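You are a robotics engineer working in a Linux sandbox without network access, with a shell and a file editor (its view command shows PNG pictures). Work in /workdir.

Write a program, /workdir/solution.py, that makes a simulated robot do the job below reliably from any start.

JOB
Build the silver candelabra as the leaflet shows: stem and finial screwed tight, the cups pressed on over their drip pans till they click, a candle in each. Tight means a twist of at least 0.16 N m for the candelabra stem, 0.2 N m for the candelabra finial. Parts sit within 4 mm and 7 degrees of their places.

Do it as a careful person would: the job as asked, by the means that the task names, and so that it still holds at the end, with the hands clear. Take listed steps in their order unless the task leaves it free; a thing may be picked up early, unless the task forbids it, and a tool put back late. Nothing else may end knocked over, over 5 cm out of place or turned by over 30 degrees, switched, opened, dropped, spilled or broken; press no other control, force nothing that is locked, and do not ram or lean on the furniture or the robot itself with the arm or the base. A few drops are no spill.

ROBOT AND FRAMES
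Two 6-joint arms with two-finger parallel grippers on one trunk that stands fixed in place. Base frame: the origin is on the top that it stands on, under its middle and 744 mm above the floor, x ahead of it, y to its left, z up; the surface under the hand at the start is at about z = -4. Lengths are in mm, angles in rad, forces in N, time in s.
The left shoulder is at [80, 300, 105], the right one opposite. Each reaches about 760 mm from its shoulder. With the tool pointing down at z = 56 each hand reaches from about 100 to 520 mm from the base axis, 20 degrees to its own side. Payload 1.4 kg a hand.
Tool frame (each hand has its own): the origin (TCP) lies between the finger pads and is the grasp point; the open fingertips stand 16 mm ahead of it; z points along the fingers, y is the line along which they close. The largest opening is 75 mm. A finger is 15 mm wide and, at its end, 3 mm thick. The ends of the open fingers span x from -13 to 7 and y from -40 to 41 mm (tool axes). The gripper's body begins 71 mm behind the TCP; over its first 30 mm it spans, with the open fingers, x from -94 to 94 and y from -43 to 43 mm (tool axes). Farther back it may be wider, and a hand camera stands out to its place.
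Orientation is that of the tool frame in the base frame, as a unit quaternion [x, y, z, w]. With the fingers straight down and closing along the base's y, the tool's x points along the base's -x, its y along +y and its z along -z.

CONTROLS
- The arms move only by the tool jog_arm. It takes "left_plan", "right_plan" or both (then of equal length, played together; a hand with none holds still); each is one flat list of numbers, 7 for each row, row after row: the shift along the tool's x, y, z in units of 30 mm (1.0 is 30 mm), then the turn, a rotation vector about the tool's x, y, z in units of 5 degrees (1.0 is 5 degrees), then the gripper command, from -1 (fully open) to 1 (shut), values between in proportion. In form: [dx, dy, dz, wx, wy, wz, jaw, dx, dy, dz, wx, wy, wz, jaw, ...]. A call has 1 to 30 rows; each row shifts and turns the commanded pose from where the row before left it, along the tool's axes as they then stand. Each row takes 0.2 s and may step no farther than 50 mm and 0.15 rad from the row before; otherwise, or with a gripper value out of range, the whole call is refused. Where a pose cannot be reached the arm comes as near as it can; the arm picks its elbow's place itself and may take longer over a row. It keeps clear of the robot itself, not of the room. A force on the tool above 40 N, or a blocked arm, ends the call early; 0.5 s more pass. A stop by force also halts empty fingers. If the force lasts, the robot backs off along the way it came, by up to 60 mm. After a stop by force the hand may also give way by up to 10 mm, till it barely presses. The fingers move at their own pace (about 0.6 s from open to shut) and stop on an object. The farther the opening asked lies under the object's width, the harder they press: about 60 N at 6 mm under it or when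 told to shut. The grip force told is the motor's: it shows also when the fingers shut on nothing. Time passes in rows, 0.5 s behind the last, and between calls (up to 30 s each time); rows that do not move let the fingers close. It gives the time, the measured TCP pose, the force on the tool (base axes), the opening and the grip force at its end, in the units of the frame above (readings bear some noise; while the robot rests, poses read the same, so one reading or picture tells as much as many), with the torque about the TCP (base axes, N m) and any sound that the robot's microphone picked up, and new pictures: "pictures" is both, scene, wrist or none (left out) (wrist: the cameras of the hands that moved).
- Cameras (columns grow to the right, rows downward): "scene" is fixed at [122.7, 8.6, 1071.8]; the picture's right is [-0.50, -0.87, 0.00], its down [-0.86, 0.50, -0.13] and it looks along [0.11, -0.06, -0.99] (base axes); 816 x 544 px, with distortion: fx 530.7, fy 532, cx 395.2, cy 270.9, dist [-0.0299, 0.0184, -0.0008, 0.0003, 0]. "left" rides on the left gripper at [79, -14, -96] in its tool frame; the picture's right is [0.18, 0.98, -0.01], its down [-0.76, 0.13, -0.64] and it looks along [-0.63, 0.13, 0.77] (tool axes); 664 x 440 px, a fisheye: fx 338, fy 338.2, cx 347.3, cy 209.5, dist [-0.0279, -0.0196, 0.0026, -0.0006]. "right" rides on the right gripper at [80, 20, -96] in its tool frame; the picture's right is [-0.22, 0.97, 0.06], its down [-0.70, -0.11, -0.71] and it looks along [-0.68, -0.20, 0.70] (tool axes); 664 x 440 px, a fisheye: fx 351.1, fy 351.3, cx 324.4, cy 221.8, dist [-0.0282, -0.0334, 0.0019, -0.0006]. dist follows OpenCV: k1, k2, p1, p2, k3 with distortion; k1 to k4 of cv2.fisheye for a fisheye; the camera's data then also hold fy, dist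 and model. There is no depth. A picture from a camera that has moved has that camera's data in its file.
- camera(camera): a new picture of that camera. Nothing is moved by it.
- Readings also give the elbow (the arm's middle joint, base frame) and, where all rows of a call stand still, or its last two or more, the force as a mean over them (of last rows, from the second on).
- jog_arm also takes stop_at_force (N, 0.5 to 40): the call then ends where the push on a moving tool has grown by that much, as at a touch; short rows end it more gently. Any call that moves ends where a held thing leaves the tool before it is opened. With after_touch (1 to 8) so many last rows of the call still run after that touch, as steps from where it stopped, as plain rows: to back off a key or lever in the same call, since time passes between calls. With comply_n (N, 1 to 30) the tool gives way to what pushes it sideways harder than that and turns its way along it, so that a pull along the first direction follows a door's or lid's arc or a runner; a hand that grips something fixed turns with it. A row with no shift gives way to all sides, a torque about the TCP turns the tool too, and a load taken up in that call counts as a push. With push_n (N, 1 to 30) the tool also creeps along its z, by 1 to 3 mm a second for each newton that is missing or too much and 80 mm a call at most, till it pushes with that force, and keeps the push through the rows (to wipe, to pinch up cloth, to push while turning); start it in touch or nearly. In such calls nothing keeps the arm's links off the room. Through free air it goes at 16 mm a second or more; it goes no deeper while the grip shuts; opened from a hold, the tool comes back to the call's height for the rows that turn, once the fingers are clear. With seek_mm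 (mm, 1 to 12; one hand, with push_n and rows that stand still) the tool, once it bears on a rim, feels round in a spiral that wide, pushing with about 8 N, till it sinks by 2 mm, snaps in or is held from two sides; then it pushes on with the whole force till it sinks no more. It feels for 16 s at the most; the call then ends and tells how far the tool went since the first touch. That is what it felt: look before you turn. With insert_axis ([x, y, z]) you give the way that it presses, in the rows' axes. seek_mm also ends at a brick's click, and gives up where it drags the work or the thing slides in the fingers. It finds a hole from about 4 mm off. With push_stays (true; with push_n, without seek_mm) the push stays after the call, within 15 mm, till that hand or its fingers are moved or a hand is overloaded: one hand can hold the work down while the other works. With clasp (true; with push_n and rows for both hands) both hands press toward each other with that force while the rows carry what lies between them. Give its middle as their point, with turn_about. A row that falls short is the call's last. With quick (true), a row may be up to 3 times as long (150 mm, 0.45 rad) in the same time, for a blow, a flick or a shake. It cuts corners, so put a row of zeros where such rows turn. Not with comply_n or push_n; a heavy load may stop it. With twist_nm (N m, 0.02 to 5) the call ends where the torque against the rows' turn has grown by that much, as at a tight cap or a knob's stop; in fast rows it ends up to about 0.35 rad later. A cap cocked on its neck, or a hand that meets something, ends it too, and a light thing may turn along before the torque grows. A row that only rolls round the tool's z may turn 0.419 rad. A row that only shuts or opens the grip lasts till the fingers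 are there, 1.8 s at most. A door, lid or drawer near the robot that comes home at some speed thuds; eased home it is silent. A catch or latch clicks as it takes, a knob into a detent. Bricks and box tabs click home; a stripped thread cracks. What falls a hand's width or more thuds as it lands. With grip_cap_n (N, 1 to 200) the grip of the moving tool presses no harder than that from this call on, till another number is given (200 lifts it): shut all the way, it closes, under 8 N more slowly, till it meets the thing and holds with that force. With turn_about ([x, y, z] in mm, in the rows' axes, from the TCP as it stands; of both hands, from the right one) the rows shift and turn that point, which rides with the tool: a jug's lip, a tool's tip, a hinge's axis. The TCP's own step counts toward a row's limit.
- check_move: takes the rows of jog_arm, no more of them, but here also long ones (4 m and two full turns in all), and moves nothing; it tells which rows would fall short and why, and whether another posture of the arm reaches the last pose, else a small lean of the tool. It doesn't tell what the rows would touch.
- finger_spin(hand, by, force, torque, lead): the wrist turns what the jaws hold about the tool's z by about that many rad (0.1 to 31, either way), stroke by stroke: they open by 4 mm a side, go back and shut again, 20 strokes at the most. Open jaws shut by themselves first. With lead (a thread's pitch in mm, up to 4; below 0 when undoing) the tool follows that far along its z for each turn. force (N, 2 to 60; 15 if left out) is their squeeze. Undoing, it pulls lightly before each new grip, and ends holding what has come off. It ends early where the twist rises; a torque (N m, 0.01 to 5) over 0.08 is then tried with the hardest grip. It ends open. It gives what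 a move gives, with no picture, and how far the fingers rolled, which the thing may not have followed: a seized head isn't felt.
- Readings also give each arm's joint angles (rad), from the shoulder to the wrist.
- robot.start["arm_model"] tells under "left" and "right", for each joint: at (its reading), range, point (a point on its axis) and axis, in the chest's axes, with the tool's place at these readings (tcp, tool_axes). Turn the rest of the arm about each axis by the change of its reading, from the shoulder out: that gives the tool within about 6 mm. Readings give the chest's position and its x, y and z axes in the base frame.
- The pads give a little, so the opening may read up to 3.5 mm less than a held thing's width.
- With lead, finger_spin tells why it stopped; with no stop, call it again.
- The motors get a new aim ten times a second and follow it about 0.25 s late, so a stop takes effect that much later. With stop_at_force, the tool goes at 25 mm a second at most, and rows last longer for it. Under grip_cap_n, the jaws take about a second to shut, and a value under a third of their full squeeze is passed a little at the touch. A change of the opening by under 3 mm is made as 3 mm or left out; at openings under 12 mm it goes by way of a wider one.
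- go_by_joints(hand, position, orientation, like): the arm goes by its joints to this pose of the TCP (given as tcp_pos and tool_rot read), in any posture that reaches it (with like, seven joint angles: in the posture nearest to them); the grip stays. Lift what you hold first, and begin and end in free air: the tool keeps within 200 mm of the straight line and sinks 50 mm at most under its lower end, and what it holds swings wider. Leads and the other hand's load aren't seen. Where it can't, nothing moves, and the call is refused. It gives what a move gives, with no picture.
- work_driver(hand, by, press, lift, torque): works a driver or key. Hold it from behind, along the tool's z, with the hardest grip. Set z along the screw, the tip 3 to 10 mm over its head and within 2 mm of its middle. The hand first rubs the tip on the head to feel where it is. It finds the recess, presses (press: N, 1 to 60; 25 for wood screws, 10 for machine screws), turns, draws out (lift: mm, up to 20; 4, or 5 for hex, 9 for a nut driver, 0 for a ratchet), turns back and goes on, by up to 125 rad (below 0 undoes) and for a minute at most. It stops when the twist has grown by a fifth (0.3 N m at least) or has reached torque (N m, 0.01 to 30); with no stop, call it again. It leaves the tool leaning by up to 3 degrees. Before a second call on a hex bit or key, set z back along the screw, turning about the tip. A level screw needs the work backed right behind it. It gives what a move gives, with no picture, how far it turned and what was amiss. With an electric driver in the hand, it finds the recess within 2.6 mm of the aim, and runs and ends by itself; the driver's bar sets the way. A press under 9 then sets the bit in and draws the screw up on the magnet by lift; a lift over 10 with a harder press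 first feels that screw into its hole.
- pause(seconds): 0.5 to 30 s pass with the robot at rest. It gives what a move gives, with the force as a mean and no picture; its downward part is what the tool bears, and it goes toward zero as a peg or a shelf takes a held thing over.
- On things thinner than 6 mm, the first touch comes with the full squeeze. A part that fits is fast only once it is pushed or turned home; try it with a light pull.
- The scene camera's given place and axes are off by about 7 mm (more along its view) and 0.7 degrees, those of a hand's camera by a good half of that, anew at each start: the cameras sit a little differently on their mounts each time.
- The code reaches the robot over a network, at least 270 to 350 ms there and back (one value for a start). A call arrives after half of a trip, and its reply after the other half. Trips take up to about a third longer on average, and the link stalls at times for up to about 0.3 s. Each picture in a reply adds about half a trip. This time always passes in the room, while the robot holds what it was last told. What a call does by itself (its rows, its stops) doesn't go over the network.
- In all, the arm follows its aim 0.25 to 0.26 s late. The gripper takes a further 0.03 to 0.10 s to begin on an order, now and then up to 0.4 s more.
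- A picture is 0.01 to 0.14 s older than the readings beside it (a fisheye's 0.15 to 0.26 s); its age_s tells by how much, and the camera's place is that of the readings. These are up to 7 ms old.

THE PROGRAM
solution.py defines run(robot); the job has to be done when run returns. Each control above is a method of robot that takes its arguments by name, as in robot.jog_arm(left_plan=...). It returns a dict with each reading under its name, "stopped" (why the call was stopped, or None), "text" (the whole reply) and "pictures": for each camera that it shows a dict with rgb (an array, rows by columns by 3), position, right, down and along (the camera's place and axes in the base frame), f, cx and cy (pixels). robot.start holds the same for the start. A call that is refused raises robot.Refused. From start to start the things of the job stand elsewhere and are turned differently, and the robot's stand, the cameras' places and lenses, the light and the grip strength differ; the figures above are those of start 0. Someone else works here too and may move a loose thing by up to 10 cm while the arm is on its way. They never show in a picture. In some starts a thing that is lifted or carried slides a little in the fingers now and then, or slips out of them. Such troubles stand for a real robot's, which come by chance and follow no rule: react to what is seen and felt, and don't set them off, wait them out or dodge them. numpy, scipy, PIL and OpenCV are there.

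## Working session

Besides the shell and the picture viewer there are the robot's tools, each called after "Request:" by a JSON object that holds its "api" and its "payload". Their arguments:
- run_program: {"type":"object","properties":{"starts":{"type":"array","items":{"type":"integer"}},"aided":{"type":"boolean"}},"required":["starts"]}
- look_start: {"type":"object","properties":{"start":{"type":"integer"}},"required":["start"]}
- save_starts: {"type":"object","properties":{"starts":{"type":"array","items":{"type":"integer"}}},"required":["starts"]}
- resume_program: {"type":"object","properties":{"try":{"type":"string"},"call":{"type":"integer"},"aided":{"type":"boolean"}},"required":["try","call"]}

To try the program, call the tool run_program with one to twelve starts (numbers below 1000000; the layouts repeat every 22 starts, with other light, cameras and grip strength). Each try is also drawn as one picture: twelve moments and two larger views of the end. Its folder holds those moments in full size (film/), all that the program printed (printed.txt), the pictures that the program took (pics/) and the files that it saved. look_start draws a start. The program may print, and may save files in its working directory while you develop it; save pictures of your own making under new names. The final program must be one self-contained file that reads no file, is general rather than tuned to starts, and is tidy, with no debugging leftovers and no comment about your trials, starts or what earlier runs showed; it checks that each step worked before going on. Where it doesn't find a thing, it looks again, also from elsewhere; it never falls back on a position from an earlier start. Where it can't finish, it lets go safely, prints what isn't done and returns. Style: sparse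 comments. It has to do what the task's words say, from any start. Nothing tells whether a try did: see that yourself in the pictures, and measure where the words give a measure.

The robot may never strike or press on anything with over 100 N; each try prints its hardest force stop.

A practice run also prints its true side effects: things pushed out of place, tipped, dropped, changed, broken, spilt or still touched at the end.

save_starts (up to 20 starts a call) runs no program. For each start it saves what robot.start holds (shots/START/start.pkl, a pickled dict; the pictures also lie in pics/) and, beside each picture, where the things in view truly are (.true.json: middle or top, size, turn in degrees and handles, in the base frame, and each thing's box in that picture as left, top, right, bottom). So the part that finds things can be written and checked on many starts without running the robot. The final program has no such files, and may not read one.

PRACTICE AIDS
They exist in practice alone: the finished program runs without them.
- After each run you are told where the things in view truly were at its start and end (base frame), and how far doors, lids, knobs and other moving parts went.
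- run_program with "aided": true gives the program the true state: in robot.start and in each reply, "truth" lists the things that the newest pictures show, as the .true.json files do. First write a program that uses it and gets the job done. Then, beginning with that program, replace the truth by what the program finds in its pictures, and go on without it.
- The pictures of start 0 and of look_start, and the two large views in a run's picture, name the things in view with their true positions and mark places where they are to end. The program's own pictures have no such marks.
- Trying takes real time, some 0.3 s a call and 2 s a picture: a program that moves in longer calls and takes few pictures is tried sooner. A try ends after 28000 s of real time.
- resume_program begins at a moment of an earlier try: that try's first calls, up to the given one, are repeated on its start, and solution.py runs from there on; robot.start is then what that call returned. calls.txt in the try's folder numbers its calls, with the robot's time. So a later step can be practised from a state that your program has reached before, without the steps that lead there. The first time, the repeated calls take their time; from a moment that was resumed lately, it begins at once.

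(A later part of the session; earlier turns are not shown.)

```bash
cd /workdir; cat src/90_planning.py
```

```text
# ---------------------------------------------------------------- planning

HOSTS = {"stem": "foot", "hub": "stem", "finial": "hub", "arm": "hub", "pan": "arm", "cup": "arm", "candle": "cup"}
STAGE = {kind: k for k, kind in enumerate(["foot", *HOSTS])}
STEADY = {"arm": [80, -80], "cup": [0, 77], "pan": [0], "candle": [0]}
DETOUR, TOPPLE = 3.0, 3.0


def seats_for(kind, parts, hub_turn=0.0):
    """The seats for that kind, each with the part that sits in it."""
    turns = np.arange(4) * np.pi / 2 if kind == "arm" else [hub_turn * (kind == "hub")]
    seats = [Seat(kind, host, turn) for host in parts if host.placed and host.kind == HOSTS[kind] for turn in turns]
    return [(seat, next((p for p in parts if p.kind == kind and norm(seat.miss(p.pose) * [1, 1, 0.4]) < 14), None)) for seat in seats]


def steady(kind):
    """Some of the poses in which a part can be left lying or standing."""
    poses = resting(kind)[0]
    angles = np.round(np.arctan2(poses[:, 2, 1], poses[:, 2, 2]) / DEG)
    return np.vstack([poses[angles == a][::max(1, (angles == a).sum() // 12)] for a in STEADY.get(kind, RESTS[kind])])


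class Stops:
    """Poses to set a part down in on its way. Their costs are rough till they come into question."""

    def __init__(self, room, part, poses, fees, wanted):
        self.room, self.part, self.poses, self.fees, self.wanted = room, part, poses, fees, wanted
        self.costs, self.exact = None, np.zeros(len(poses), bool)

    def cost(self, pose, roughly):
        return np.float32([hold_costs(self.room, arm, self.part, pose, 30 * UP, self.wanted, roughly=roughly).min(-1) for arm in self.room.arms])

    def best(self, source, goal, topple=np.inf):
        """The cost by way of the best stop, its pose, and the cost of each hold there. No pose means toppling."""
        if self.costs is None:
            self.costs = np.array([self.cost(pose, True) for pose in self.poses])
        while True:
            there, onward = ((self.costs + end[:, self.wanted]).min((1, 2)) for end in (source, goal))
            toppled = topple + (self.costs.min(2) + source.min(1)).min(1)
            total = np.minimum(there, toppled) + np.minimum(onward, HOPELESS) + self.fees
            k = total.argmin()
            if self.exact[k] and toppled[k] < there[k]:
                return total[k], None, goal
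            if self.exact[k]:
                costs = np.full(source.shape, np.inf)
                costs[:, self.wanted] = self.costs[k]
                return total[k], self.poses[k], costs
            self.costs[k], self.exact[k] = self.cost(self.poses[k], False), True

    def toppling(self, source, goal):
        """Like best, for a tipped pose from which the part falls into a good stop."""
        fees = self.fees + (self.costs + goal[:, self.wanted]).min((1, 2)) + (self.costs.min(2) + source.min(1)).min(1)
        shape, grasps, face = self.part.shape, GRASPS[self.part.kind], self.poses[fees.argmin()][2, :3].round()
        level = lying(shape, between(face, UP))
        tips, skin = [], apply(level, shape.sparse)
        for (angle, fee), drop, turn in itertools.product(((56, 0), (64, 0.3), (71, 1)), (0, 8, 16), range(0, 360, 15)):
            R = rotation(angle * DEG * about(2, turn * DEG)[0])
            corner = skin[np.argmin(skin @ R[2])]
            tip = shifted(turned(level, R, corner), (drop - corner[2]) * UP)
            tools, fee = tip @ grasps.poses, fee + (drop + apply(tip, shape.centre)[2]) / 20
            cost = crowding(lowest(tools, grasps.opening[:, None]) / 6) + 4 * tools[..., 2, 1] ** 2 + 2 * (1 + tools[..., 2, 2]) ** 3
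            cost = cost.min(1) + source.min(0)
            tips.append((cost.min() + fee, fee, tip, np.argsort(cost)[:8]))
        tips = sorted(tips, key=first)[:8]
        good = [k for k in np.argsort(fees) if self.poses[k][2, :3] @ face > 0.9][:30]
        sites = [frame(about(2, heading(pose[:3, :3] @ level[0, :3])), [*apply(pose, shape.centre)[:2], self.room.table])
                 for pose in self.poses]
        poses, fees = zip(*[(sites[k] @ tip, fees[k] + fee) for k in good for _, fee, tip, _ in tips])
        stops = Stops(self.room, self.part, poses, np.array(fees), np.unique([holds for *_, holds in tips]))
        return stops.best(source, np.zeros(source.shape))


class Builder(Fitter):
    def __init__(self, robot):
        super().__init__(robot)
        self.grudges = {kind: np.zeros((2, len(g.cost))) for kind, g in GRASPS.items()}
        self.hub_turn, self.lane, self.sites = 0.0, [], []

    def looking_ahead(self, kind):
        """The room as it will be once all parts of that kind are on."""
        parts = self.built()
        for stage in list(HOSTS)[:STAGE[kind]]:
            parts += [seat.ghost() for seat, sitter in seats_for(stage, parts, self.hub_turn) if sitter is None]
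        return self.room.imagining(parts + [p for p in self.room.parts if STAGE[p.kind] > STAGE[kind] and not p.placed])

    def pick_costs(self, part):
        grasps, racked = GRASPS[part.kind], part.kind == "arm" and tilt(part.pose) < 0.3 and part.centre[2] < 70
        lift = (130 if racked else lift_for(part)) * UP
        costs = np.array([hold_costs(self.room, arm, part, part.pose, lift) for arm in self.arms])
        return costs + (np.where(grasps.proper, 0.3, 1 + 3 * racked) * grasps.cost + self.grudges[part.kind])[..., None]

    def seat_costs(self, seat, part, wanted=True):
        grasps = GRASPS[seat.kind]
        costs, wanted = np.full((2, len(grasps.cost)), np.inf), grasps.proper & wanted
        for arm, row in zip(self.arms, costs):
            cost = hold_costs(self.room, arm, part, seat.pose, seat.lift, wanted, margin=0.09)
            cost[cost < np.inf] += self.awkwardness(arm, seat, seat.pose @ grasps.poses[wanted][cost < np.inf])
            row[wanted] = (cost + cost ** 2 / 4).min(-1)
        return costs + 0.7 * grasps.cost

    def outlook(self, hub_turn):
        """How hard the seats will be to reach with the hub turned like that."""
        @functools.cache
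        def arm_cost(k, *beside):
            with self.room.imagining([p for p in self.room.parts if p not in arms] + [arms[j] for j in beside]):
                return min(self.seat_costs(arms[k].seat, arms[k], abs(GRASPS["arm"].poses[:, 0, 1, 1]) < 0.1).min(), HOPELESS)

        self.hub_turn = hub_turn
        with self.looking_ahead("arm"):
            arms = [p for p in self.built() if p.kind == "arm"]
            total = min(sum(arm_cost(k, *sorted(j for j in order[:n] if (j - k) % 2)) for n, k in enumerate(order))
                        for order in itertools.permutations(range(4)))
        for kind in ("hub", "pan", "cup", "candle"):
            with self.looking_ahead(kind):
                total += sum(min(self.seat_costs(p.seat, p).min(), HOPELESS) for p in self.built() if p.kind == kind)
        return total

    def space(self, parts):
        """For each map cell, how far it is to the table's rim, a fixed thing or one of those parts."""
        taken = footprint(parts + self.room.fixtures, 2) | ~grown(self.ground.top, -50)
        return ndimage.distance_transform_edt(~(taken | np.kron(self.room.heights > 0, np.ones((4, 4), bool)))) * STEP

    def free_spots(self, part):
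        """Spots of the table that have room for the part, each with a fee."""
        cells, space = table_grid(STEP, self.room.table), self.space([p for p in self.room.parts if p is not part])
        away = np.min([norm((cells - point)[..., :2]) for point in [self.built()[0].centre, *self.lane]], 0)
        reaches = [norm((cells - arm.base)[..., :2]) for arm in self.arms]
        fee = (np.maximum(part.shape.radius + 45 - np.minimum(space, away - 95), 0) / 25) ** 2 + (away / 450) ** 2
        fee += np.maximum(100 - cells[..., 0], 0) / 40 + np.maximum(170 - norm(cells), 0) / 25
        spots = []
        for reach in reaches * 3 + [np.maximum(*reaches)] * 3:
            cell = np.unravel_index(np.argmin(fee + ((reach - 340) / 130) ** 2), fee.shape)
            spots.append((DETOUR + fee[cell], cells[cell]))
            fee[norm(cells - cells[cell]) < 70] += 20
        return spots

    def stops(self, part, ends):
        poses, fees = zip(*[(shifted(rest, spot), fee) for fee, spot in self.free_spots(part) for rest in steady(part.kind)])
        return Stops(self.room, part, poses, np.array(fees), np.unique([np.argsort(end, axis=1)[:, :40] for end in ends]))

    def in_lane(self, lane):
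        return [p for p in self.room.parts if not p.placed and norm((apply(p.pose, p.shape.sparse) - lane[:, None])[..., :2]).min() < 76]

    def find_lane(self):
        """A straight way over the table to where the seats are easier to reach."""
        home, space, options = self.built()[0].centre, self.space([]), []
        for length, turn in itertools.product((70, 120, 180), range(-90, 91, 15)):
            shift = length * about(2, turn * DEG)[0]
            lane = np.linspace(home, home + shift, 9)[1:]
            if space[map_cell(lane)].min() > min(space[map_cell(home)], 78):
                self.shift_all(frame(p=shift))
                cost = min(map(self.outlook, np.arange(3) * np.pi / 6)) + 200 / (space[map_cell(lane[-1])] - 50)
                self.shift_all(frame(p=-shift))
                options.append((cost + DETOUR * len(self.in_lane(lane)) + self.room.rng.random(), lane))
        return min(options, key=first, default=(0, []))[1]

    def weigh_site(self):
        """Chooses the hub's turn for where the foot stands, and a lane to move it along if that is a bad spot."""
        home, turns = self.built()[0].centre, np.arange(9) * np.pi / 18
        if not self.sites or norm(home - self.sites[-1]) > 20:
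            costs = np.array([self.outlook(turn) for turn in turns])
            self.lane = self.find_lane() if costs.min() > 15 + 8 * len(self.sites) else []
            self.hub_turn = turns[np.argmin(8 * np.log(costs) + np.log(np.roll(costs, 1) * np.roll(costs, -1)))]
            self.sites.append(home)

    def shift_foot(self):
        """Clears the lane, or moves the foot along it."""
        for part in self.in_lane(self.lane):
            if part.moves < 3 and (picks := self.pick_costs(part)).min() < 12:
                return self.set_aside(part, picks)
        self.drag(self.lane[-1])
        self.inspect()

    def carry(self, part, picks, place, costs):
        """Takes the part to a seat or to a pose on the table."""
        grasps = GRASPS[part.kind]
        total = picks + costs[..., None]
        if total.min() == np.inf:
            raise Stuck(f"no hand can move the {part.kind}")
        side, *grasp = np.unravel_index(total.argmin(), total.shape)
        alike = np.exp(-4 * ((grasps.poses[:, 0] - grasps.poses[grasp[0], 0])[:, :3, :3] ** 2).sum((1, 2)))
        self.grudges[part.kind][side] += 0.3 + alike
        self.pick(self.arms[side], part, tuple(grasp))
        if isinstance(place, Seat):
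            self.insert(self.arms[side], place, costs[side, grasp[0]])
        else:
            self.set_down(self.arms[side], place)
        self.grudges[part.kind][:] = 0

    def set_down(self, arm, *poses):
        """Puts the held part down in that pose, or else as best it can."""
        def best(options):
            return min([(fee + drop / 3 + self.turn_for(arm, shifted(pose, drop * UP)), shifted(pose, drop * UP))
                        for fee, pose in options for drop in (0, 6, 14)], key=first, default=(np.inf, None))

        arm.correct(-arm.correction)
        part, (cost, pose) = arm.part, best([(0, pose) for pose in poses])
        if cost > 14:
            spots = [(fee + 2 * self.room.rng.random(), spot) for fee, spot in self.free_spots(part)]
            rests = [(fee, shifted(rest, spot)) for fee, spot in spots for rest in steady(part.kind)]
            rests.sort(key=lambda rest: rest[0] + self.turn_for(arm, shifted(rest[1], 6 * UP), roughly=True))
            hanging = [(fee + 8, shifted(lying(part.shape, about(2, heading(spot - arm.base)) @ FLIP @ arm.hold[:3, :3]), spot))
                       for fee, spot in spots]
            pose = best(rests[:15] + hanging)[1]
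        self.turn_for(arm, pose)
        self.put_down(arm, pose)

    def aside(self, part, source):
        """A free spot where the part is easy to get at, and the cost of each hold there."""
        proper = np.where([GRASPS[part.kind].proper] * 2, GRASPS[part.kind].cost, np.inf)
        return self.stops(part, [source, proper]).best(source, proper)[1:]

    def set_aside(self, part, picks):
        self.carry(part, picks, *self.aside(part, picks.min(-1)))

    def make_room(self, kind):
        """Moves a part away that would be hard to get at under the growing candelabra. Tells if it did."""
        for part in self.room.parts:
            if not part.placed and STAGE[part.kind] >= STAGE[kind] + (NEEDED[kind] == 1) and norm(part.centre - self.built()[0].centre) < 260:
                with self.looking_ahead(part.kind):
                    later = self.pick_costs(part).min()
                if later > 4 + 4 * part.moves ** 2 and (picks := self.pick_costs(part)).min() < min(later - 3, 8):
                    self.set_aside(part, picks)
                    return True
        return False

    def unblock(self, part, cost):
        """Moves a neighbour away that keeps the hand from the part. Tells if it did."""
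        near = [p for p in self.room.parts if p is not part and not p.placed and norm(p.centre - part.centre) < 220]
        near, options = sorted(near, key=lambda p: norm(p.centre - part.centre) - p.top)[:5], []
        for group in [*itertools.combinations(near, 1), *itertools.combinations(near, 2)]:
            with self.room.imagining([p for p in self.room.parts if p not in group]):
                options.append((self.pick_costs(part).min() + DETOUR * len(group), group))
        for total, group in sorted(options, key=first)[:4]:
            picks, other = min(((self.pick_costs(p), p) for p in group), key=lambda o: o[0].min())
            if total + picks.min() < min(cost, 60) - 4 * other.moves ** 2:
                self.set_aside(other, picks)
                return True
        return False

    def next_move(self, kind):
        """The first step of the easiest way to seat all parts of that kind: a part, its next place, the costs there."""
        seats, sitters = zip(*seats_for(kind, self.room.parts, self.hub_turn))
        sources = {p: self.pick_costs(p).min(-1) for p in self.room.parts if p.kind == kind and not p.placed}
        every, others = frozenset(range(len(seats))), [p for p in self.room.parts if p.kind != kind]

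        @functools.cache
        def goal(k, filled):
            with self.room.imagining(others + [seats[j].ghost() for j in filled]):
                return self.seat_costs(seats[k], seats[k].ghost())

        @functools.cache
        def way(part, k, filled):
            source, end = sources[part], goal(k, filled)
            direct = ((source + end).min(), seats[k], end)
            if direct[0] <= DETOUR + source.min() + end.min():
                return direct
            cost, *stop = stops.best(source, end, TOPPLE if kind in ("arm", "pan") else np.inf)
            return min(direct, (cost + 2 * part.moves ** 2, *stop), key=first)

        @functools.cache
        def plan(loose, filled):
            options = []
            for k in every - filled if loose else ():
                for part in {sitters[k]} & loose or loose:
                    cost, *place = way(part, k, filled)
                    rest = plan(loose - {part}, filled | {k})[0]
                    options.append((min(cost, 999) * (1 + len(loose) / 50) + rest, part, *place))
            return min(options, key=first, default=(0,))

        taken = frozenset(k for k in every if sitters[k] and sitters[k].placed)
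        ends = [*sources.values(), *(goal(k, filled - {k}) for k in every for filled in (taken, every))]
        stops = self.stops(next(iter(sources)), ends)
        part, place, costs = plan(frozenset(sources), taken)[1:]
        if place is None:
            source = sources[part]
            place, costs = min((stops.toppling(source + only, costs) for only in ([[0], [99]], [[99], [0]])), key=first)[1:]
            if (source + costs).min() > source.min() + 6 + 10 * part.moves:
                place, costs = self.aside(part, source)
        return part, place, costs

    def install(self, kind):
        part, place, costs = self.next_move(kind)
        picks = self.pick_costs(part)
        if not part.examined and (picks.min() > 2 or part.merit < 1.15):
            self.examine(part)
        elif picks.min() < 4 or not self.unblock(part, picks.min()):
            self.carry(part, picks, place, costs)

    def inspect(self):
        """Finds the candelabra again, and gives up the parts that are no longer on it."""
        built = self.built()
        views = self.peek(np.mean([p.centre for p in built], 0), 3, 260, 0.6)
        if self.refit(views, freedom([4, 4, 0.5], [0, 0, 6 * (len(built) > 2)])) < 0.15:
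            foot, away = built[0], norm(table_grid(STEP, 0)[..., :2] - built[0].centre[:2])
            views += self.peek(foot.centre, 3, 300)
            for found in sum(Chart(self.ground, views).search({"foot": 1}, self.room.fixtures, np.float32(away > 190)), [])[:1]:
                self.shift_all(frame(p=(found.centre - foot.centre) * [1, 1, 0]))
            self.refit(views, freedom([2, 2, 0.5], [0, 0, 20 * (len(built) > 2)]))
        for part in built[1:]:
            if fit(views, *part.body, freedom(1.5, 1.5), self.neighbours(part))[1] < 0.6 * PLAIN[part.kind]:
                self.room.parts = [p for p in self.room.parts if p not in [part, *self.resting_on(part)]]
        for kind in HOSTS:
            for seat, sitter in seats_for(kind, self.room.parts, self.hub_turn):
                if sitter is None and self.missing()[kind]:
                    self.look_into(seat, views)

    def look_into(self, seat, views):
        """Finds a lost part that has stayed in or on its seat."""
        chart, rng, options = Chart(self.ground, []), self.room.rng, []
        chart.views = views
        for spread in np.linspace(0, 1, 14):
            turn = rotation(spread * rng.normal(0, [0.25, 0.25, 0.4]))
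            part = Part(seat.kind, seat.pose @ shifted(turned(np.eye(4), turn, seat.tip), spread * rng.uniform(0, seat.depth) * UP))
            options.append((chart.merit(part, self.built()) - spread / 10, part))
        merit, part = max(options, key=first)
        if merit > 1.1:
            part.merit = merit
            self.room.parts.append(part)
            if seat.holds(part.pose):
                seat.take(part)

    def next_kind(self):
        return next((kind for kind in HOSTS if sum(p.kind == kind for p in self.built()) < NEEDED[kind]), None)

    def slack(self, next_kind):
        """A part that sits but is not fast. If the top has turned back, the finial tightens both threads again."""
        for part in self.built():
            if part.kind in ("stem", "finial", "cup") and not part.fast and part.presses < 3:
                return part
            if part.kind == "finial" and next_kind in ("arm", "pan") and self.turned_back > 12 * DEG:
                return part

    def recover(self, trouble):
        if isinstance(trouble, Lost) and not trouble.part.placed and trouble.part in self.room.parts:
            self.room.parts.remove(trouble.part)
            self.doubt += 0.12 * (norm(table_grid(STEP, self.room.table + 15) - trouble.where) < 30)
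        for arm in self.arms:
            if not arm.aim_known:
                arm.settle()
            if arm.part is None and self.room.clearance(arm, arm.joints()[None], arm.opening)[0] < 2:
                with contextlib.suppress(Failed):
                    self.let_go(arm)
        for arm in self.arms:
            if arm.part is not None:
                self.park(arm.other)
                with contextlib.suppress(Failed):
                    arm.follow(arm.line(shifted(arm.pose(), 25 * UP), 6))
                self.set_down(arm)
        if not isinstance(trouble, Lost) or trouble.part.placed or trouble.where[2] > self.room.table + 70:
            self.inspect()
        if any(self.missing().values()):
            self.find_again(trouble.where if isinstance(trouble, Lost) else self.built()[0].centre)

    def build(self):
        self.explore()
        if self.missing()["foot"]:
            raise Stuck("the foot is not to be found")
        trouble, failures = None, 0
        for _ in range(150):
            try:
                if trouble:
                    self.recover(trouble)
                trouble, kind = None, self.next_kind()
                slack = self.slack(kind)
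                if kind in ("stem", "hub"):
                    self.weigh_site()
                if slack:
                    (self.press_again if slack.kind == "cup" else self.screw)(slack)
                elif kind == "hub" and len(self.lane):
                    self.shift_foot()
                elif kind is None:
                    self.inspect()
                    if self.next_kind() is None:
                        return
                elif all(p.placed for p in self.room.parts if p.kind == kind):
                    failures += 8
                    raise Failed(f"a {kind} is not to be found")
                elif not self.make_room(kind):
                    self.install(kind)
            except Failed as error:
                print(error)
                trouble, failures = error, failures + 1
            if failures > 30:
                break
        raise Stuck("too much has gone wrong")

    def withdraw(self):
        for arm in self.arms:
            with contextlib.suppress(Failed):
                if arm.part is not None:
                    self.set_down(arm)
        for arm in self.arms:
            with contextlib.suppress(Failed):
                self.park(arm)


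def run(robot):
    builder = Builder(robot)
    try:
        builder.build()
        print("The candelabra is built.")
    except (Stuck, Failed, robot.Refused) as error:
        done = [p.kind for p in builder.built() if p.fast or p.kind not in ("stem", "finial", "cup")]
        left = [f"{count - done.count(kind)} {kind}" for kind, count in NEEDED.items() if done.count(kind) < count]
        print(f"Stopped, as {error}. Not done: {', '.join(left)}.")
    builder.withdraw()
```

```bash
cd /workdir; cat src/80_joining.py
```

```text
# ---------------------------------------------------------------- putting parts together

# For each kind: where it sits on its host, how deep it goes in, how far above its place
# it comes to rest by itself, the height of its lower end, and whether that end is a peg.
JOINTS = {"stem": ((0, 0, 34), 13.5, 5.5, 0, False),
          "hub": ((0, 0, 85), 18.7, 0, 0, False),
          "finial": ((0, 0, 22), 12.5, 7.5, 0, False),
          "arm": ((SOCKET_RADIUS, 0, 22), 19.8, 0, -19.8, True),
          "pan": ((ARM_SPAN, 0, 23.5), 16.2, 0, 0, False),
          "cup": ((ARM_SPAN, 0, 25.8), 13.9, 2, 0, False),
          "candle": ((0, 0, 20), 18, 0, 0, True)}
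HOVER, PITCH, DROOP, HARDEST_PRESS = 22.0, 1.25, 2.2 * DEG, 32
TIGHT = {"stem": 0.16, "finial": 0.2}


class Seat:
    def __init__(self, kind, host, turn=0.0):
        place, self.depth, self.proud, end, self.peg = JOINTS[kind]
        self.kind, self.host, self.tip = kind, host, end * UP
        self.offset = frame(about(2, turn)) @ frame(p=place)
        self.catch = 9 if kind == "pan" else min(3.5, (self.depth - self.proud) / 2)

    @property
    def pose(self):
        return self.host.pose @ self.offset

    @property
    def mouth(self):
        return apply(self.pose, self.tip + self.depth * UP)

    @property
    def lift(self):
        """Where the part waits before it goes in; the arms keep away from the finial."""
        return self.pose[:3, :3] @ [8 * (self.kind == "arm"), 0, self.depth + HOVER + 12 * (self.kind == "hub")]

    def ghost(self):
        part = Part(self.kind, self.pose)
        part.seat, part.placed = self, True
        return part

    def miss(self, pose):
        """Where the part's lower end is, seen from where it belongs."""
        return apply(inv(self.pose) @ pose, self.tip) - self.tip

    def holds(self, pose):
        miss, askew = self.miss(pose), tilt(inv(self.pose) @ pose)
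        return norm(miss[:2]) < 3 and miss[2] < self.proud + 3 and askew < (6 + self.proud) * DEG

    def take(self, part):
        """Books the part as placed, in the nearest pose that it can have here."""
        own = inv(self.pose) @ part.pose
        if self.kind == "arm":
            own = frame(about(2, heading(apply(own, (ARM_SPAN, 0, 15)))) @ about(1, DROOP))
        else:
            own = frame(about(2, heading(own[:, 0])), np.clip(own[2, 3], 0, self.proud) * UP)
        part.placed, part.seat, part.pose = True, self, self.pose @ own


class Fitter(Hands):
    turned_back = 0.0

    def awkwardness(self, arm, seat, tools):
        """The cost of tool poses whose camera does not see the joint well, or that cannot press a cup home."""
        shape, tools = tools.shape[:-2], tools.reshape(-1, 4, 4)
        eyes, others = apply(tools, arm.mount[:3, 3]) + seat.depth * UP, [p for p in self.built() if p.top > seat.mouth[2] + 8]
        line = seat.mouth + (eyes - seat.mouth)[:, None] * np.linspace(0.08, 0.8, 12)[:, None]
        gap = self.room.distance(line, 10, [p for p in others if p is not seat.host and p.seat is not seat]).min(1)
        cost = np.clip((6 - gap) / 3, 0, 3) + 3 * np.maximum(-unit(eyes - seat.mouth)[:, 2] - 0.1, 0)
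        for k, q in enumerate(arm.inverse(tools)) if seat.kind == "cup" else ():
            if play(q) > 0:
                aim = arm.aim_for(q, np.zeros(6), -HARDEST_PRESS * UP)
                unfit = not np.abs(arm.inverse(arm.forward(aim)) - aim).max() < 1e-3
                cost[k] += min(crowding(elbow_room(arm, aim[None], 27)[0]), 5) + 5 * unfit + 20 * max(-play(aim), 0) + 3 * norm((aim - q)[4:])
        return cost.reshape(shape)

    def anchor(self, views, seat, doubt=1.0, others=()):
        """Corrects where the views' hands are thought to be by where they see the seat. Returns the views that see it."""
        built = self.built()
        near = [p for p in built if p is seat.host or p.shape.distance(apply(inv(p.pose), [seat.mouth]))[0] < 20]
        groups = [[p, *self.resting_on(p)] for p in built if p.kind == "arm"]

        def match(views, group, free, centre, start=np.eye(4)):
            hiding = [*others, *(p.body for p in built if p not in group)]
            return fit(views, [p.body for p in group], start, free, hiding, centre, thin=1 + len(group) // 4)

        def align(view, group, shift, point, yaw=0.0):
            free = np.c_[freedom([shift, shift, shift / 2], 0.3, between(UP, unit(point - view.eye))), freedom(0, [0, 0, yaw])]
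            change, score = match([view], group, free, point)
            if score > 0.12:
                view.pose = shifted(view.pose, point - apply(change, point))
                view.arm.correct(point - apply(change, point))
            return score

        def swivel(group, starts):
            middle, free = group[0].pose[:3, 3], freedom(0.8, [0.4, 0.4, 2.5])
            tries = [match(views, group, free, middle, turned(np.eye(4), about(2, start * DEG), middle)) for start in starts]
            score, turn = max((score / (1 + abs(start) / 60), heading(change[:, 0])) for start, (change, score) in zip(starts, tries))
            return turned(np.eye(4), about(2, turn * (abs(turn) > DEG and score > 0.14)), middle)

        for view in views:
            align(view, built, 3 * doubt, np.r_[built[0].pose[:2, 3], seat.mouth[2]], 2.5 * bool(groups))
        if groups:
            self.shift_all(swivel(built, [0]))
        for group in groups:
            if seat.host in group:
                change = swivel(group, [0, -6, 6])
                for part in group:
                    part.pose = change @ part.pose
        return [view for view in views if align(view, near, 1.5, seat.mouth) > 0.14]

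    def shift_all(self, change):
        self.turned_back += heading(change[:, 0])
        for part in self.built():
            part.pose = change @ part.pose

    def refit(self, views, free):
        """Finds the whole candelabra again after it may have shifted."""
        built = self.built()
        change, score = fit(views, [p.body for p in built], np.eye(4), free, centre=built[0].pose[:3, 3])
        self.shift_all(change)
        return score

    def watch(self, arm, seat):
        """Brings the other hand's camera to where it sees the joint from the side."""
        helper, focus = arm.other, seat.mouth
        tool = seat.pose @ frame(p=seat.depth * UP) @ inv(arm.hold)
        own = unit(apply(tool, arm.mount[:3, 3]) - focus)
        seated = seat.pose @ inv(arm.hold)
        arm.next_postures = [q for q in arm.inverse(np.array([seated, seated @ BACK])) if play(q) > -0.5]

        def rate(eyes):
            way = unit(eyes - focus)
            return norm(eyes - focus) / 150 + 4 * (way @ own) ** 4 + 4 * (way[:, 2] - 0.5) ** 2

        Q, eyes, cost = (a[:60] for a in self.room.viewpoints(helper, focus, rate))
        if not len(Q):
            return None
        points = np.vstack([apply(tool @ arm.hold, arm.part.shape.sparse), apply(seat.host.pose, seat.host.shape.sparse)])
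        weights = np.exp(-norm(points - focus) / 20)
        bodies = [*hand_bodies(tool, arm.opening), (Balls(*arm_balls(arm, arm.joints())), np.eye(4)),
                  *(p.body for p in self.built() if p is not seat.host)]
        hidden = [np.average(concealed(points, eye, bodies + hand_bodies(helper.forward(q), helper.opening), 3),
                             weights=weights) for q, eye in zip(Q, eyes)]
        for k in np.argsort(cost + 8 * np.array(hidden))[:3]:
            with contextlib.suppress(Failed):
                self.move(helper, Q[k])
                return helper

    def gauge(self, arm, helper, seat, doubt=1.0):
        """Measures the held part against its seat."""
        views = [self.look(a) for a in (arm, helper) if a]
        seeing = self.anchor(views, seat, doubt, [(arm.part.shape, arm.pose() @ arm.hold)])
        if not seeing:
            raise Lost(seat.host, seat.host.centre)
        self.find_hold(arm, views if views[-1] in seeing else views[:1], doubt)

    def engage(self, arm, helper, seat, tried):
        """Lands the part tilted a little short of the mouth and slides it till its edge catches."""
        def tool(aside, height, leaning):
            where = seat.tip + aside + (seat.depth + height) * UP
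            lean = rotation(np.cross(UP, way) * (7 if seat.peg else -7) * DEG * leaning)
            return seat.pose @ frame(lean, where) @ frame(p=-seat.tip) @ inv(arm.hold)

        def tip():
            return apply(arm.hold, seat.tip)

        def here():
            return seat.miss(arm.pose() @ arm.hold) - seat.depth * UP

        def go(path, push):
            arm.follow(arm.towards(path, tip()), push, tip(), rest=1)

        ways = []
        for turn in (-45, 45, 0, -90, 90) if seat.kind == "arm" else range(0, 360, 45):
            way = about(2, turn * DEG)[:, 0]
            Q = arm.inverse(np.array([tool(-3 * way, 4, 1), tool(4 * way, -5, 1)]))
            cost = strain(Q).max()
            if cost < 99:
                cost += crowding(self.room.clearance(arm, Q, arm.opening, self.built()).min() - 0.5)
            ways.append((cost + sum((way @ old + 0.2) ** 2 for old in tried) + len(ways) / 100, way))
        way = min(ways, key=first)[1]
        tried.append(way)

        short, push = -(2.2 + 0.3 * len(tried)), 1.3 + 0.5 * len(tried)
        for height in (24, 3.5) if seat.kind == "hub" and len(tried) == 1 else (3.5,):
            start = tool(short * way * (seat.kind != "hub"), height, 1)
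            path = arm.line(start, 5, point=tip())
            arm.follow(path)
            arm.learn(path[-1])
            arm.trim(start, tip(), (2, 2, 2, 3, 3, 3), 2)
        self.gauge(arm, helper, seat, 0.6)
        arm.trim(tool(short * way, 3, 1), tip())
        self.report(arm, seat, "start")
        for depth in (2, 4, 6):
            go([tool(short * way, h, 1) for h in np.linspace(here()[2], -depth, 5)[1:]], [0, 0, 0.5, 1.2])
            if here()[2] < 0.7:
                break
        self.report(arm, seat, "landed")
        level = min(1 - depth, here()[2])
        for steps in (np.linspace(short, 1.5, 5), (2.5, 3.5), (4.5, 5.5), (6.5, 7.5)):
            if here()[2] < -max(seat.catch, 3.5) or here() @ way > 1 + len(tried) / 2:
                break
            go([tool(s * way, level, 1) for s in steps], push)
            self.report(arm, seat, "slid")
        aside, height = here() * [1, 1, 0], here()[2]
        aside *= min(1, 3 / norm(aside))
        go([tool(aside + 2 * (1 - t) * way, height - 1 - 3 * t, 1 - t) for t in np.linspace(0, 1, 7)[1:]], push + 0.2)
        self.report(arm, seat, "upright")
        return here()[2] < -min(2.8, seat.catch) and norm(here()[:2]) < 9

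    def sink(self, arm, seat, push):
        """Pushes the engaged part down, rocking it where it sticks. Returns how high it stays."""
        rocking, miss = 0, seat.miss(arm.pose() @ arm.hold)
        for _ in range(12):
            before = miss[2]
            step = np.clip(before - seat.proud + 1, 1, 3 if rocking else 7)
            self.rock(arm, seat.pose @ frame(p=miss), seat.tip, step, 2 * rocking, push + rocking)
            self.report(arm, seat, f"sink {rocking}")
            miss = seat.miss(arm.pose() @ arm.hold)
            rocking = 0 if miss[2] < before - 1.2 else rocking + 1
            if miss[2] < -4 or norm(miss[:2]) > 7 or rocking > 2 * (miss[2] > seat.proud + 1.5 and seat.kind != "pan"):
                break
        return miss[2]

    def clicked(self):
        """Tells if there has been a click since the last asking."""
        sounds = "".join(arm.sounds for arm in self.arms)
        for arm in self.arms:
            arm.sounds = ""
        return "snap" in sounds or "click" in sounds

    def send_home(self, arm, helper, seat):
        """Pushes the engaged part down and tells if it is in."""
        for push in (3, 5):
            felt = self.sink(arm, seat, push)
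            self.gauge(arm, helper, seat)
            self.report(arm, seat, "seen")
            miss, askew = seat.miss(arm.part.pose), tilt(inv(seat.pose) @ arm.part.pose)
            leeway, height = 5.5 if seat.peg else 11, (felt + 2 * miss[2]) / 3
            if askew > 15 * DEG or norm(miss[:2]) > leeway or miss[2] < -leeway or height > seat.depth - seat.catch:
                return False
            if height < seat.proud + 2.5:
                break
        return height < (seat.depth + seat.proud) / 2

    def insert(self, arm, seat, expected):
        """Brings the held part to its seat, puts it in and lets go."""
        part, tried = arm.part, []

        def check_hold(cost):
            if cost > min(expected + 4 + 3 * part.moves, 25):
                raise Failed(f"the {part.kind} sits badly in the fingers")

        arm.correct(-arm.correction)
        check_hold(self.turn_for(arm, seat.pose, seat.lift, functools.partial(self.awkwardness, arm, seat)))
        self.reach(arm, shifted(seat.pose, seat.lift) @ inv(arm.hold))
        helper = self.watch(arm, seat)
        self.clicked()
        self.gauge(arm, helper, seat)
        for _ in range(6):
            check_hold(hold_costs(self.room, arm, part, seat.pose, seat.lift, holds=inv(arm.hold)[None, None]).min() - 2)
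            if self.engage(arm, helper, seat, tried) and self.send_home(arm, helper, seat):
                break
            arm.follow(arm.line(shifted(arm.pose(), (seat.depth + 6 - seat.miss(arm.pose() @ arm.hold)[2]) * UP), 4), rest=0)
        else:
            raise Failed(f"the {part.kind} does not go in")
        if part.kind == "cup":
            part.fast, helper = self.clicked() or self.press(arm, seat), None
        self.let_go(arm)
        self.check_seat(part, seat, [self.look(a) for a in (arm, helper) if a])

    def check_seat(self, part, seat, views):
        """Sees how the part has come to sit."""
        part.placed, part.pose = False, seat.pose @ frame(p=(not part.fast) * seat.proud * UP)
        views = self.anchor(views, seat, 1, [part.body]) or views
        part.pose, score = fit(views, *part.body, freedom([0.7, 0.7, 3], [2.5, 2.5, 3]), self.neighbours(part), seat.tip)
        if score < 0.7 * PLAIN[part.kind]:
            raise Lost(part, part.centre)
        if not (part.fast or seat.holds(part.pose)):
            raise Failed(f"the {part.kind} does not sit right")
        seat.take(part)

    def grip_for_turning(self, part):
        """The arm, the grasp and the widest range of headings through which it can turn the part."""
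        grasps, options = GRASPS[part.kind], []
        for arm, k in itertools.product(self.arms, range(grasps.proper.sum())):
            turns = heading(part.centre - arm.base) - np.arange(-180, 180, 5) * DEG
            tools = frame(about(2, turns), part.seat.pose[:3, 3] + 3 * UP) @ grasps.poses[k, 0]
            Q = arm.inverse(tools)
            good = strain(Q) < 0.6
            if good.any():
                good[good] = self.room.clearance(arm, Q[good], grasps.width[k] + 14) > 1
            for run, in ndimage.find_objects(ndimage.label(good)[0]):
                span = np.arange(run.start, run.stop)[max(0, (run.stop - run.start - 36) // 2):][:36]
                if len(span) > 5 and strain(arm.inverse(tools[span[len(span) // 2]] @ BACK)) < 3:
                    options.append((len(span) - 4 * grasps.cost[k], arm, k, turns[span[:-1]]))
        if not options:
            raise Stuck(f"no hand can turn the {part.kind}")
        return max(options, key=first)[1:]

    def approach(self, arm, tool, seat):
        """Brings the empty hand to a pose near the seat, and finds the seat from there."""
        self.park(arm.other)
        self.reach(arm, tool)
        if not self.anchor([self.look(arm)], seat):
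            raise Lost(seat.host, seat.host.centre)

    def screw(self, part):
        """Turns the part stroke by stroke till it is snug, then slowly till the twist is enough."""
        arm, k, turns = self.grip_for_turning(part)
        grasps, seat, half = GRASPS[part.kind], part.seat, len(turns) // 2
        height, now, snug, twists = np.clip(seat.miss(part.pose)[2], 0, 8), turns[half], False, []

        def tool(turn):
            return frame(about(2, turn), seat.pose[:3, 3] + height * UP) @ grasps.poses[k, 0]

        def swing(start, end, push=0.0, rest=0, **options):
            arm.follow(arm.rows_through(arm.inverse(tool(np.linspace(start, end, 14)))), push, rest=rest, **options)

        arm.jaw = grasps.width[k] + 14
        self.approach(arm, tool(now) @ BACK, seat)
        arm.follow(arm.line(tool(now), 10), rest=0)
        for _ in range(int(10 * 2 * np.pi / np.ptp(turns)) + 5):
            stroke = turns[max(0, half - 4):half + 5] if snug else turns
            swing(now, stroke[0])
            arm.settle()
            arm.grip(0, 200)
            if abs(arm.opening - grasps.width[k]) > 4:
                self.let_go(arm, grasps.width[k] + 20)
                raise Lost(part, part.centre)
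            if snug:
                felt = [0]
                for start, end in zip(stroke, stroke[1:]):
                    if np.mean(felt[-2:]) < 0.42:
                        swing(start, end, rest=1)
                        felt.append(arm.torque[2])
                twists.append(np.max(np.add(felt[1:], felt[:-1])) / 2)
                snug = twists[-1] > 0.15
                self.report(arm, seat, f"felt {felt}")
            else:
                try:
                    swing(turns[0], turns[-1], 1.5, twist_nm=min(0.22 + 0.04 * len(twists), 0.34))
                    snug = arm.torque[2] > 0.25
                except Failed:
                    snug = "torque" in (arm.reply["stopped"] or "")
            now = turns[np.argmin(norm(arm.inverse(tool(turns)) - arm.joints()))]
            self.report(arm, seat, f"stroke {(stroke[0] - now) / DEG:.0f}")
            height = max(0, height - (stroke[0] - now) / (2 * np.pi) * PITCH) * (not snug)
            arm.grip(grasps.width[k] + 14)
            if not arm.aim_known:
                arm.settle()
            part.fast = bool(twists) and twists[-1] > max(TIGHT[part.kind] + 0.06, 0.44 - 0.06 * len(twists))
            if part.fast:
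                break
        swing(now, turns[half])
        arm.follow(arm.line(tool(turns[half]) @ BACK, 10))
        part.pose, view = seat.pose, self.look(arm)
        self.refit([view], freedom([3, 3, 0], [0, 0, 10 * (part.kind == "finial")]))
        self.check_seat(part, seat, [view])
        part.fast &= seat.miss(part.pose)[2] < 2
        if not part.fast:
            raise Failed(f"the {part.kind} is not tight")
        part.pose, self.turned_back = seat.pose, 0.0

    def drag(self, site):
        """Slides the foot over the table by its stem, pushing just as hard as it takes."""
        (foot, stem), options = self.built(), []
        shift = (site - foot.centre) * [1, 1, 0]
        for arm in self.arms:
            cost = sum(hold_costs(self.room, arm, stem, shifted(stem.pose, t * shift), 50 * unit(shift), GRASPS["stem"].proper)
                       for t in (0, 0.5, 1))
            options.append((cost.min(), arm, np.unravel_index(cost.argmin(), cost.shape)))
        cost, arm, grasp = min(options, key=first)
        if cost == np.inf:
            raise Failed("no hand can shift the foot")
        self.take_hold(arm, stem, grasp)
        start, way, push, gone, stem.fast = arm.pose(), unit(shift), 3.0, 0.0, False
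        with contextlib.suppress(Failed):
            for _ in range(30):
                if gone < norm(shift) - 6:
                    ahead = min(gone + 16, norm(shift))
                    arm.follow(arm.line(shifted(start, ahead * way), 5), push, way=way)
                    gone = (arm.pose() - start)[:3, 3] @ way
                    push = np.clip(push + (ahead - gone) / 10, 0, 20)
                    self.report(arm, None, f"drag {gone} {push}")
        self.shift_all(frame(p=difference(start, arm.pose())[:3] * [1, 1, 0]))
        self.let_go(arm, arm.width + 30)

    def press(self, arm, seat):
        """Pushes the held cup down ever harder. Tells if it clicked."""
        self.park(arm.other)
        pose, force, done = seat.pose @ frame(p=seat.miss(arm.pose() @ arm.hold)), 4, False
        arm.part.presses += 1
        try:
            while not done and force < HARDEST_PRESS and arm.opening > arm.width - 3:
                self.rock(arm, pose @ frame(p=(0.08 * force, 0, -0.17 * force)), seat.tip, 1, 2 * (force > 10), (force, force + 4))
                force, done = force + 4, self.clicked()
                self.report(arm, seat, f"press {force}")
            self.rock(arm, pose, seat.tip, 0, 0, (force, force / 2))
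            self.rock(arm, pose, seat.tip, 0, 0, (force / 2, 1))
        except Lost:
            raise
        except Failed:
            arm.settle()
        return done or self.clicked()

    def press_again(self, cup):
        grasps, seat, options = GRASPS["cup"], cup.seat, []
        for arm in self.arms:
            cost = hold_costs(self.room, arm, cup, cup.pose, 0 * UP, grasps.proper)
            cost += self.awkwardness(arm, seat, cup.pose @ grasps.poses[grasps.proper]) + cup.presses * self.room.rng.random(cost.shape)
            options.append((cost.min(), arm, np.unravel_index(cost.argmin(), cost.shape)))
        cost, arm, grasp = min(options, key=first)
        if cost == np.inf:
            raise Stuck("no hand can press the cup")
        self.take_hold(arm, cup, grasp)
        cup.fast = self.press(arm, seat)
        self.let_go(arm)
        self.check_seat(cup, seat, [self.look(arm)])
```

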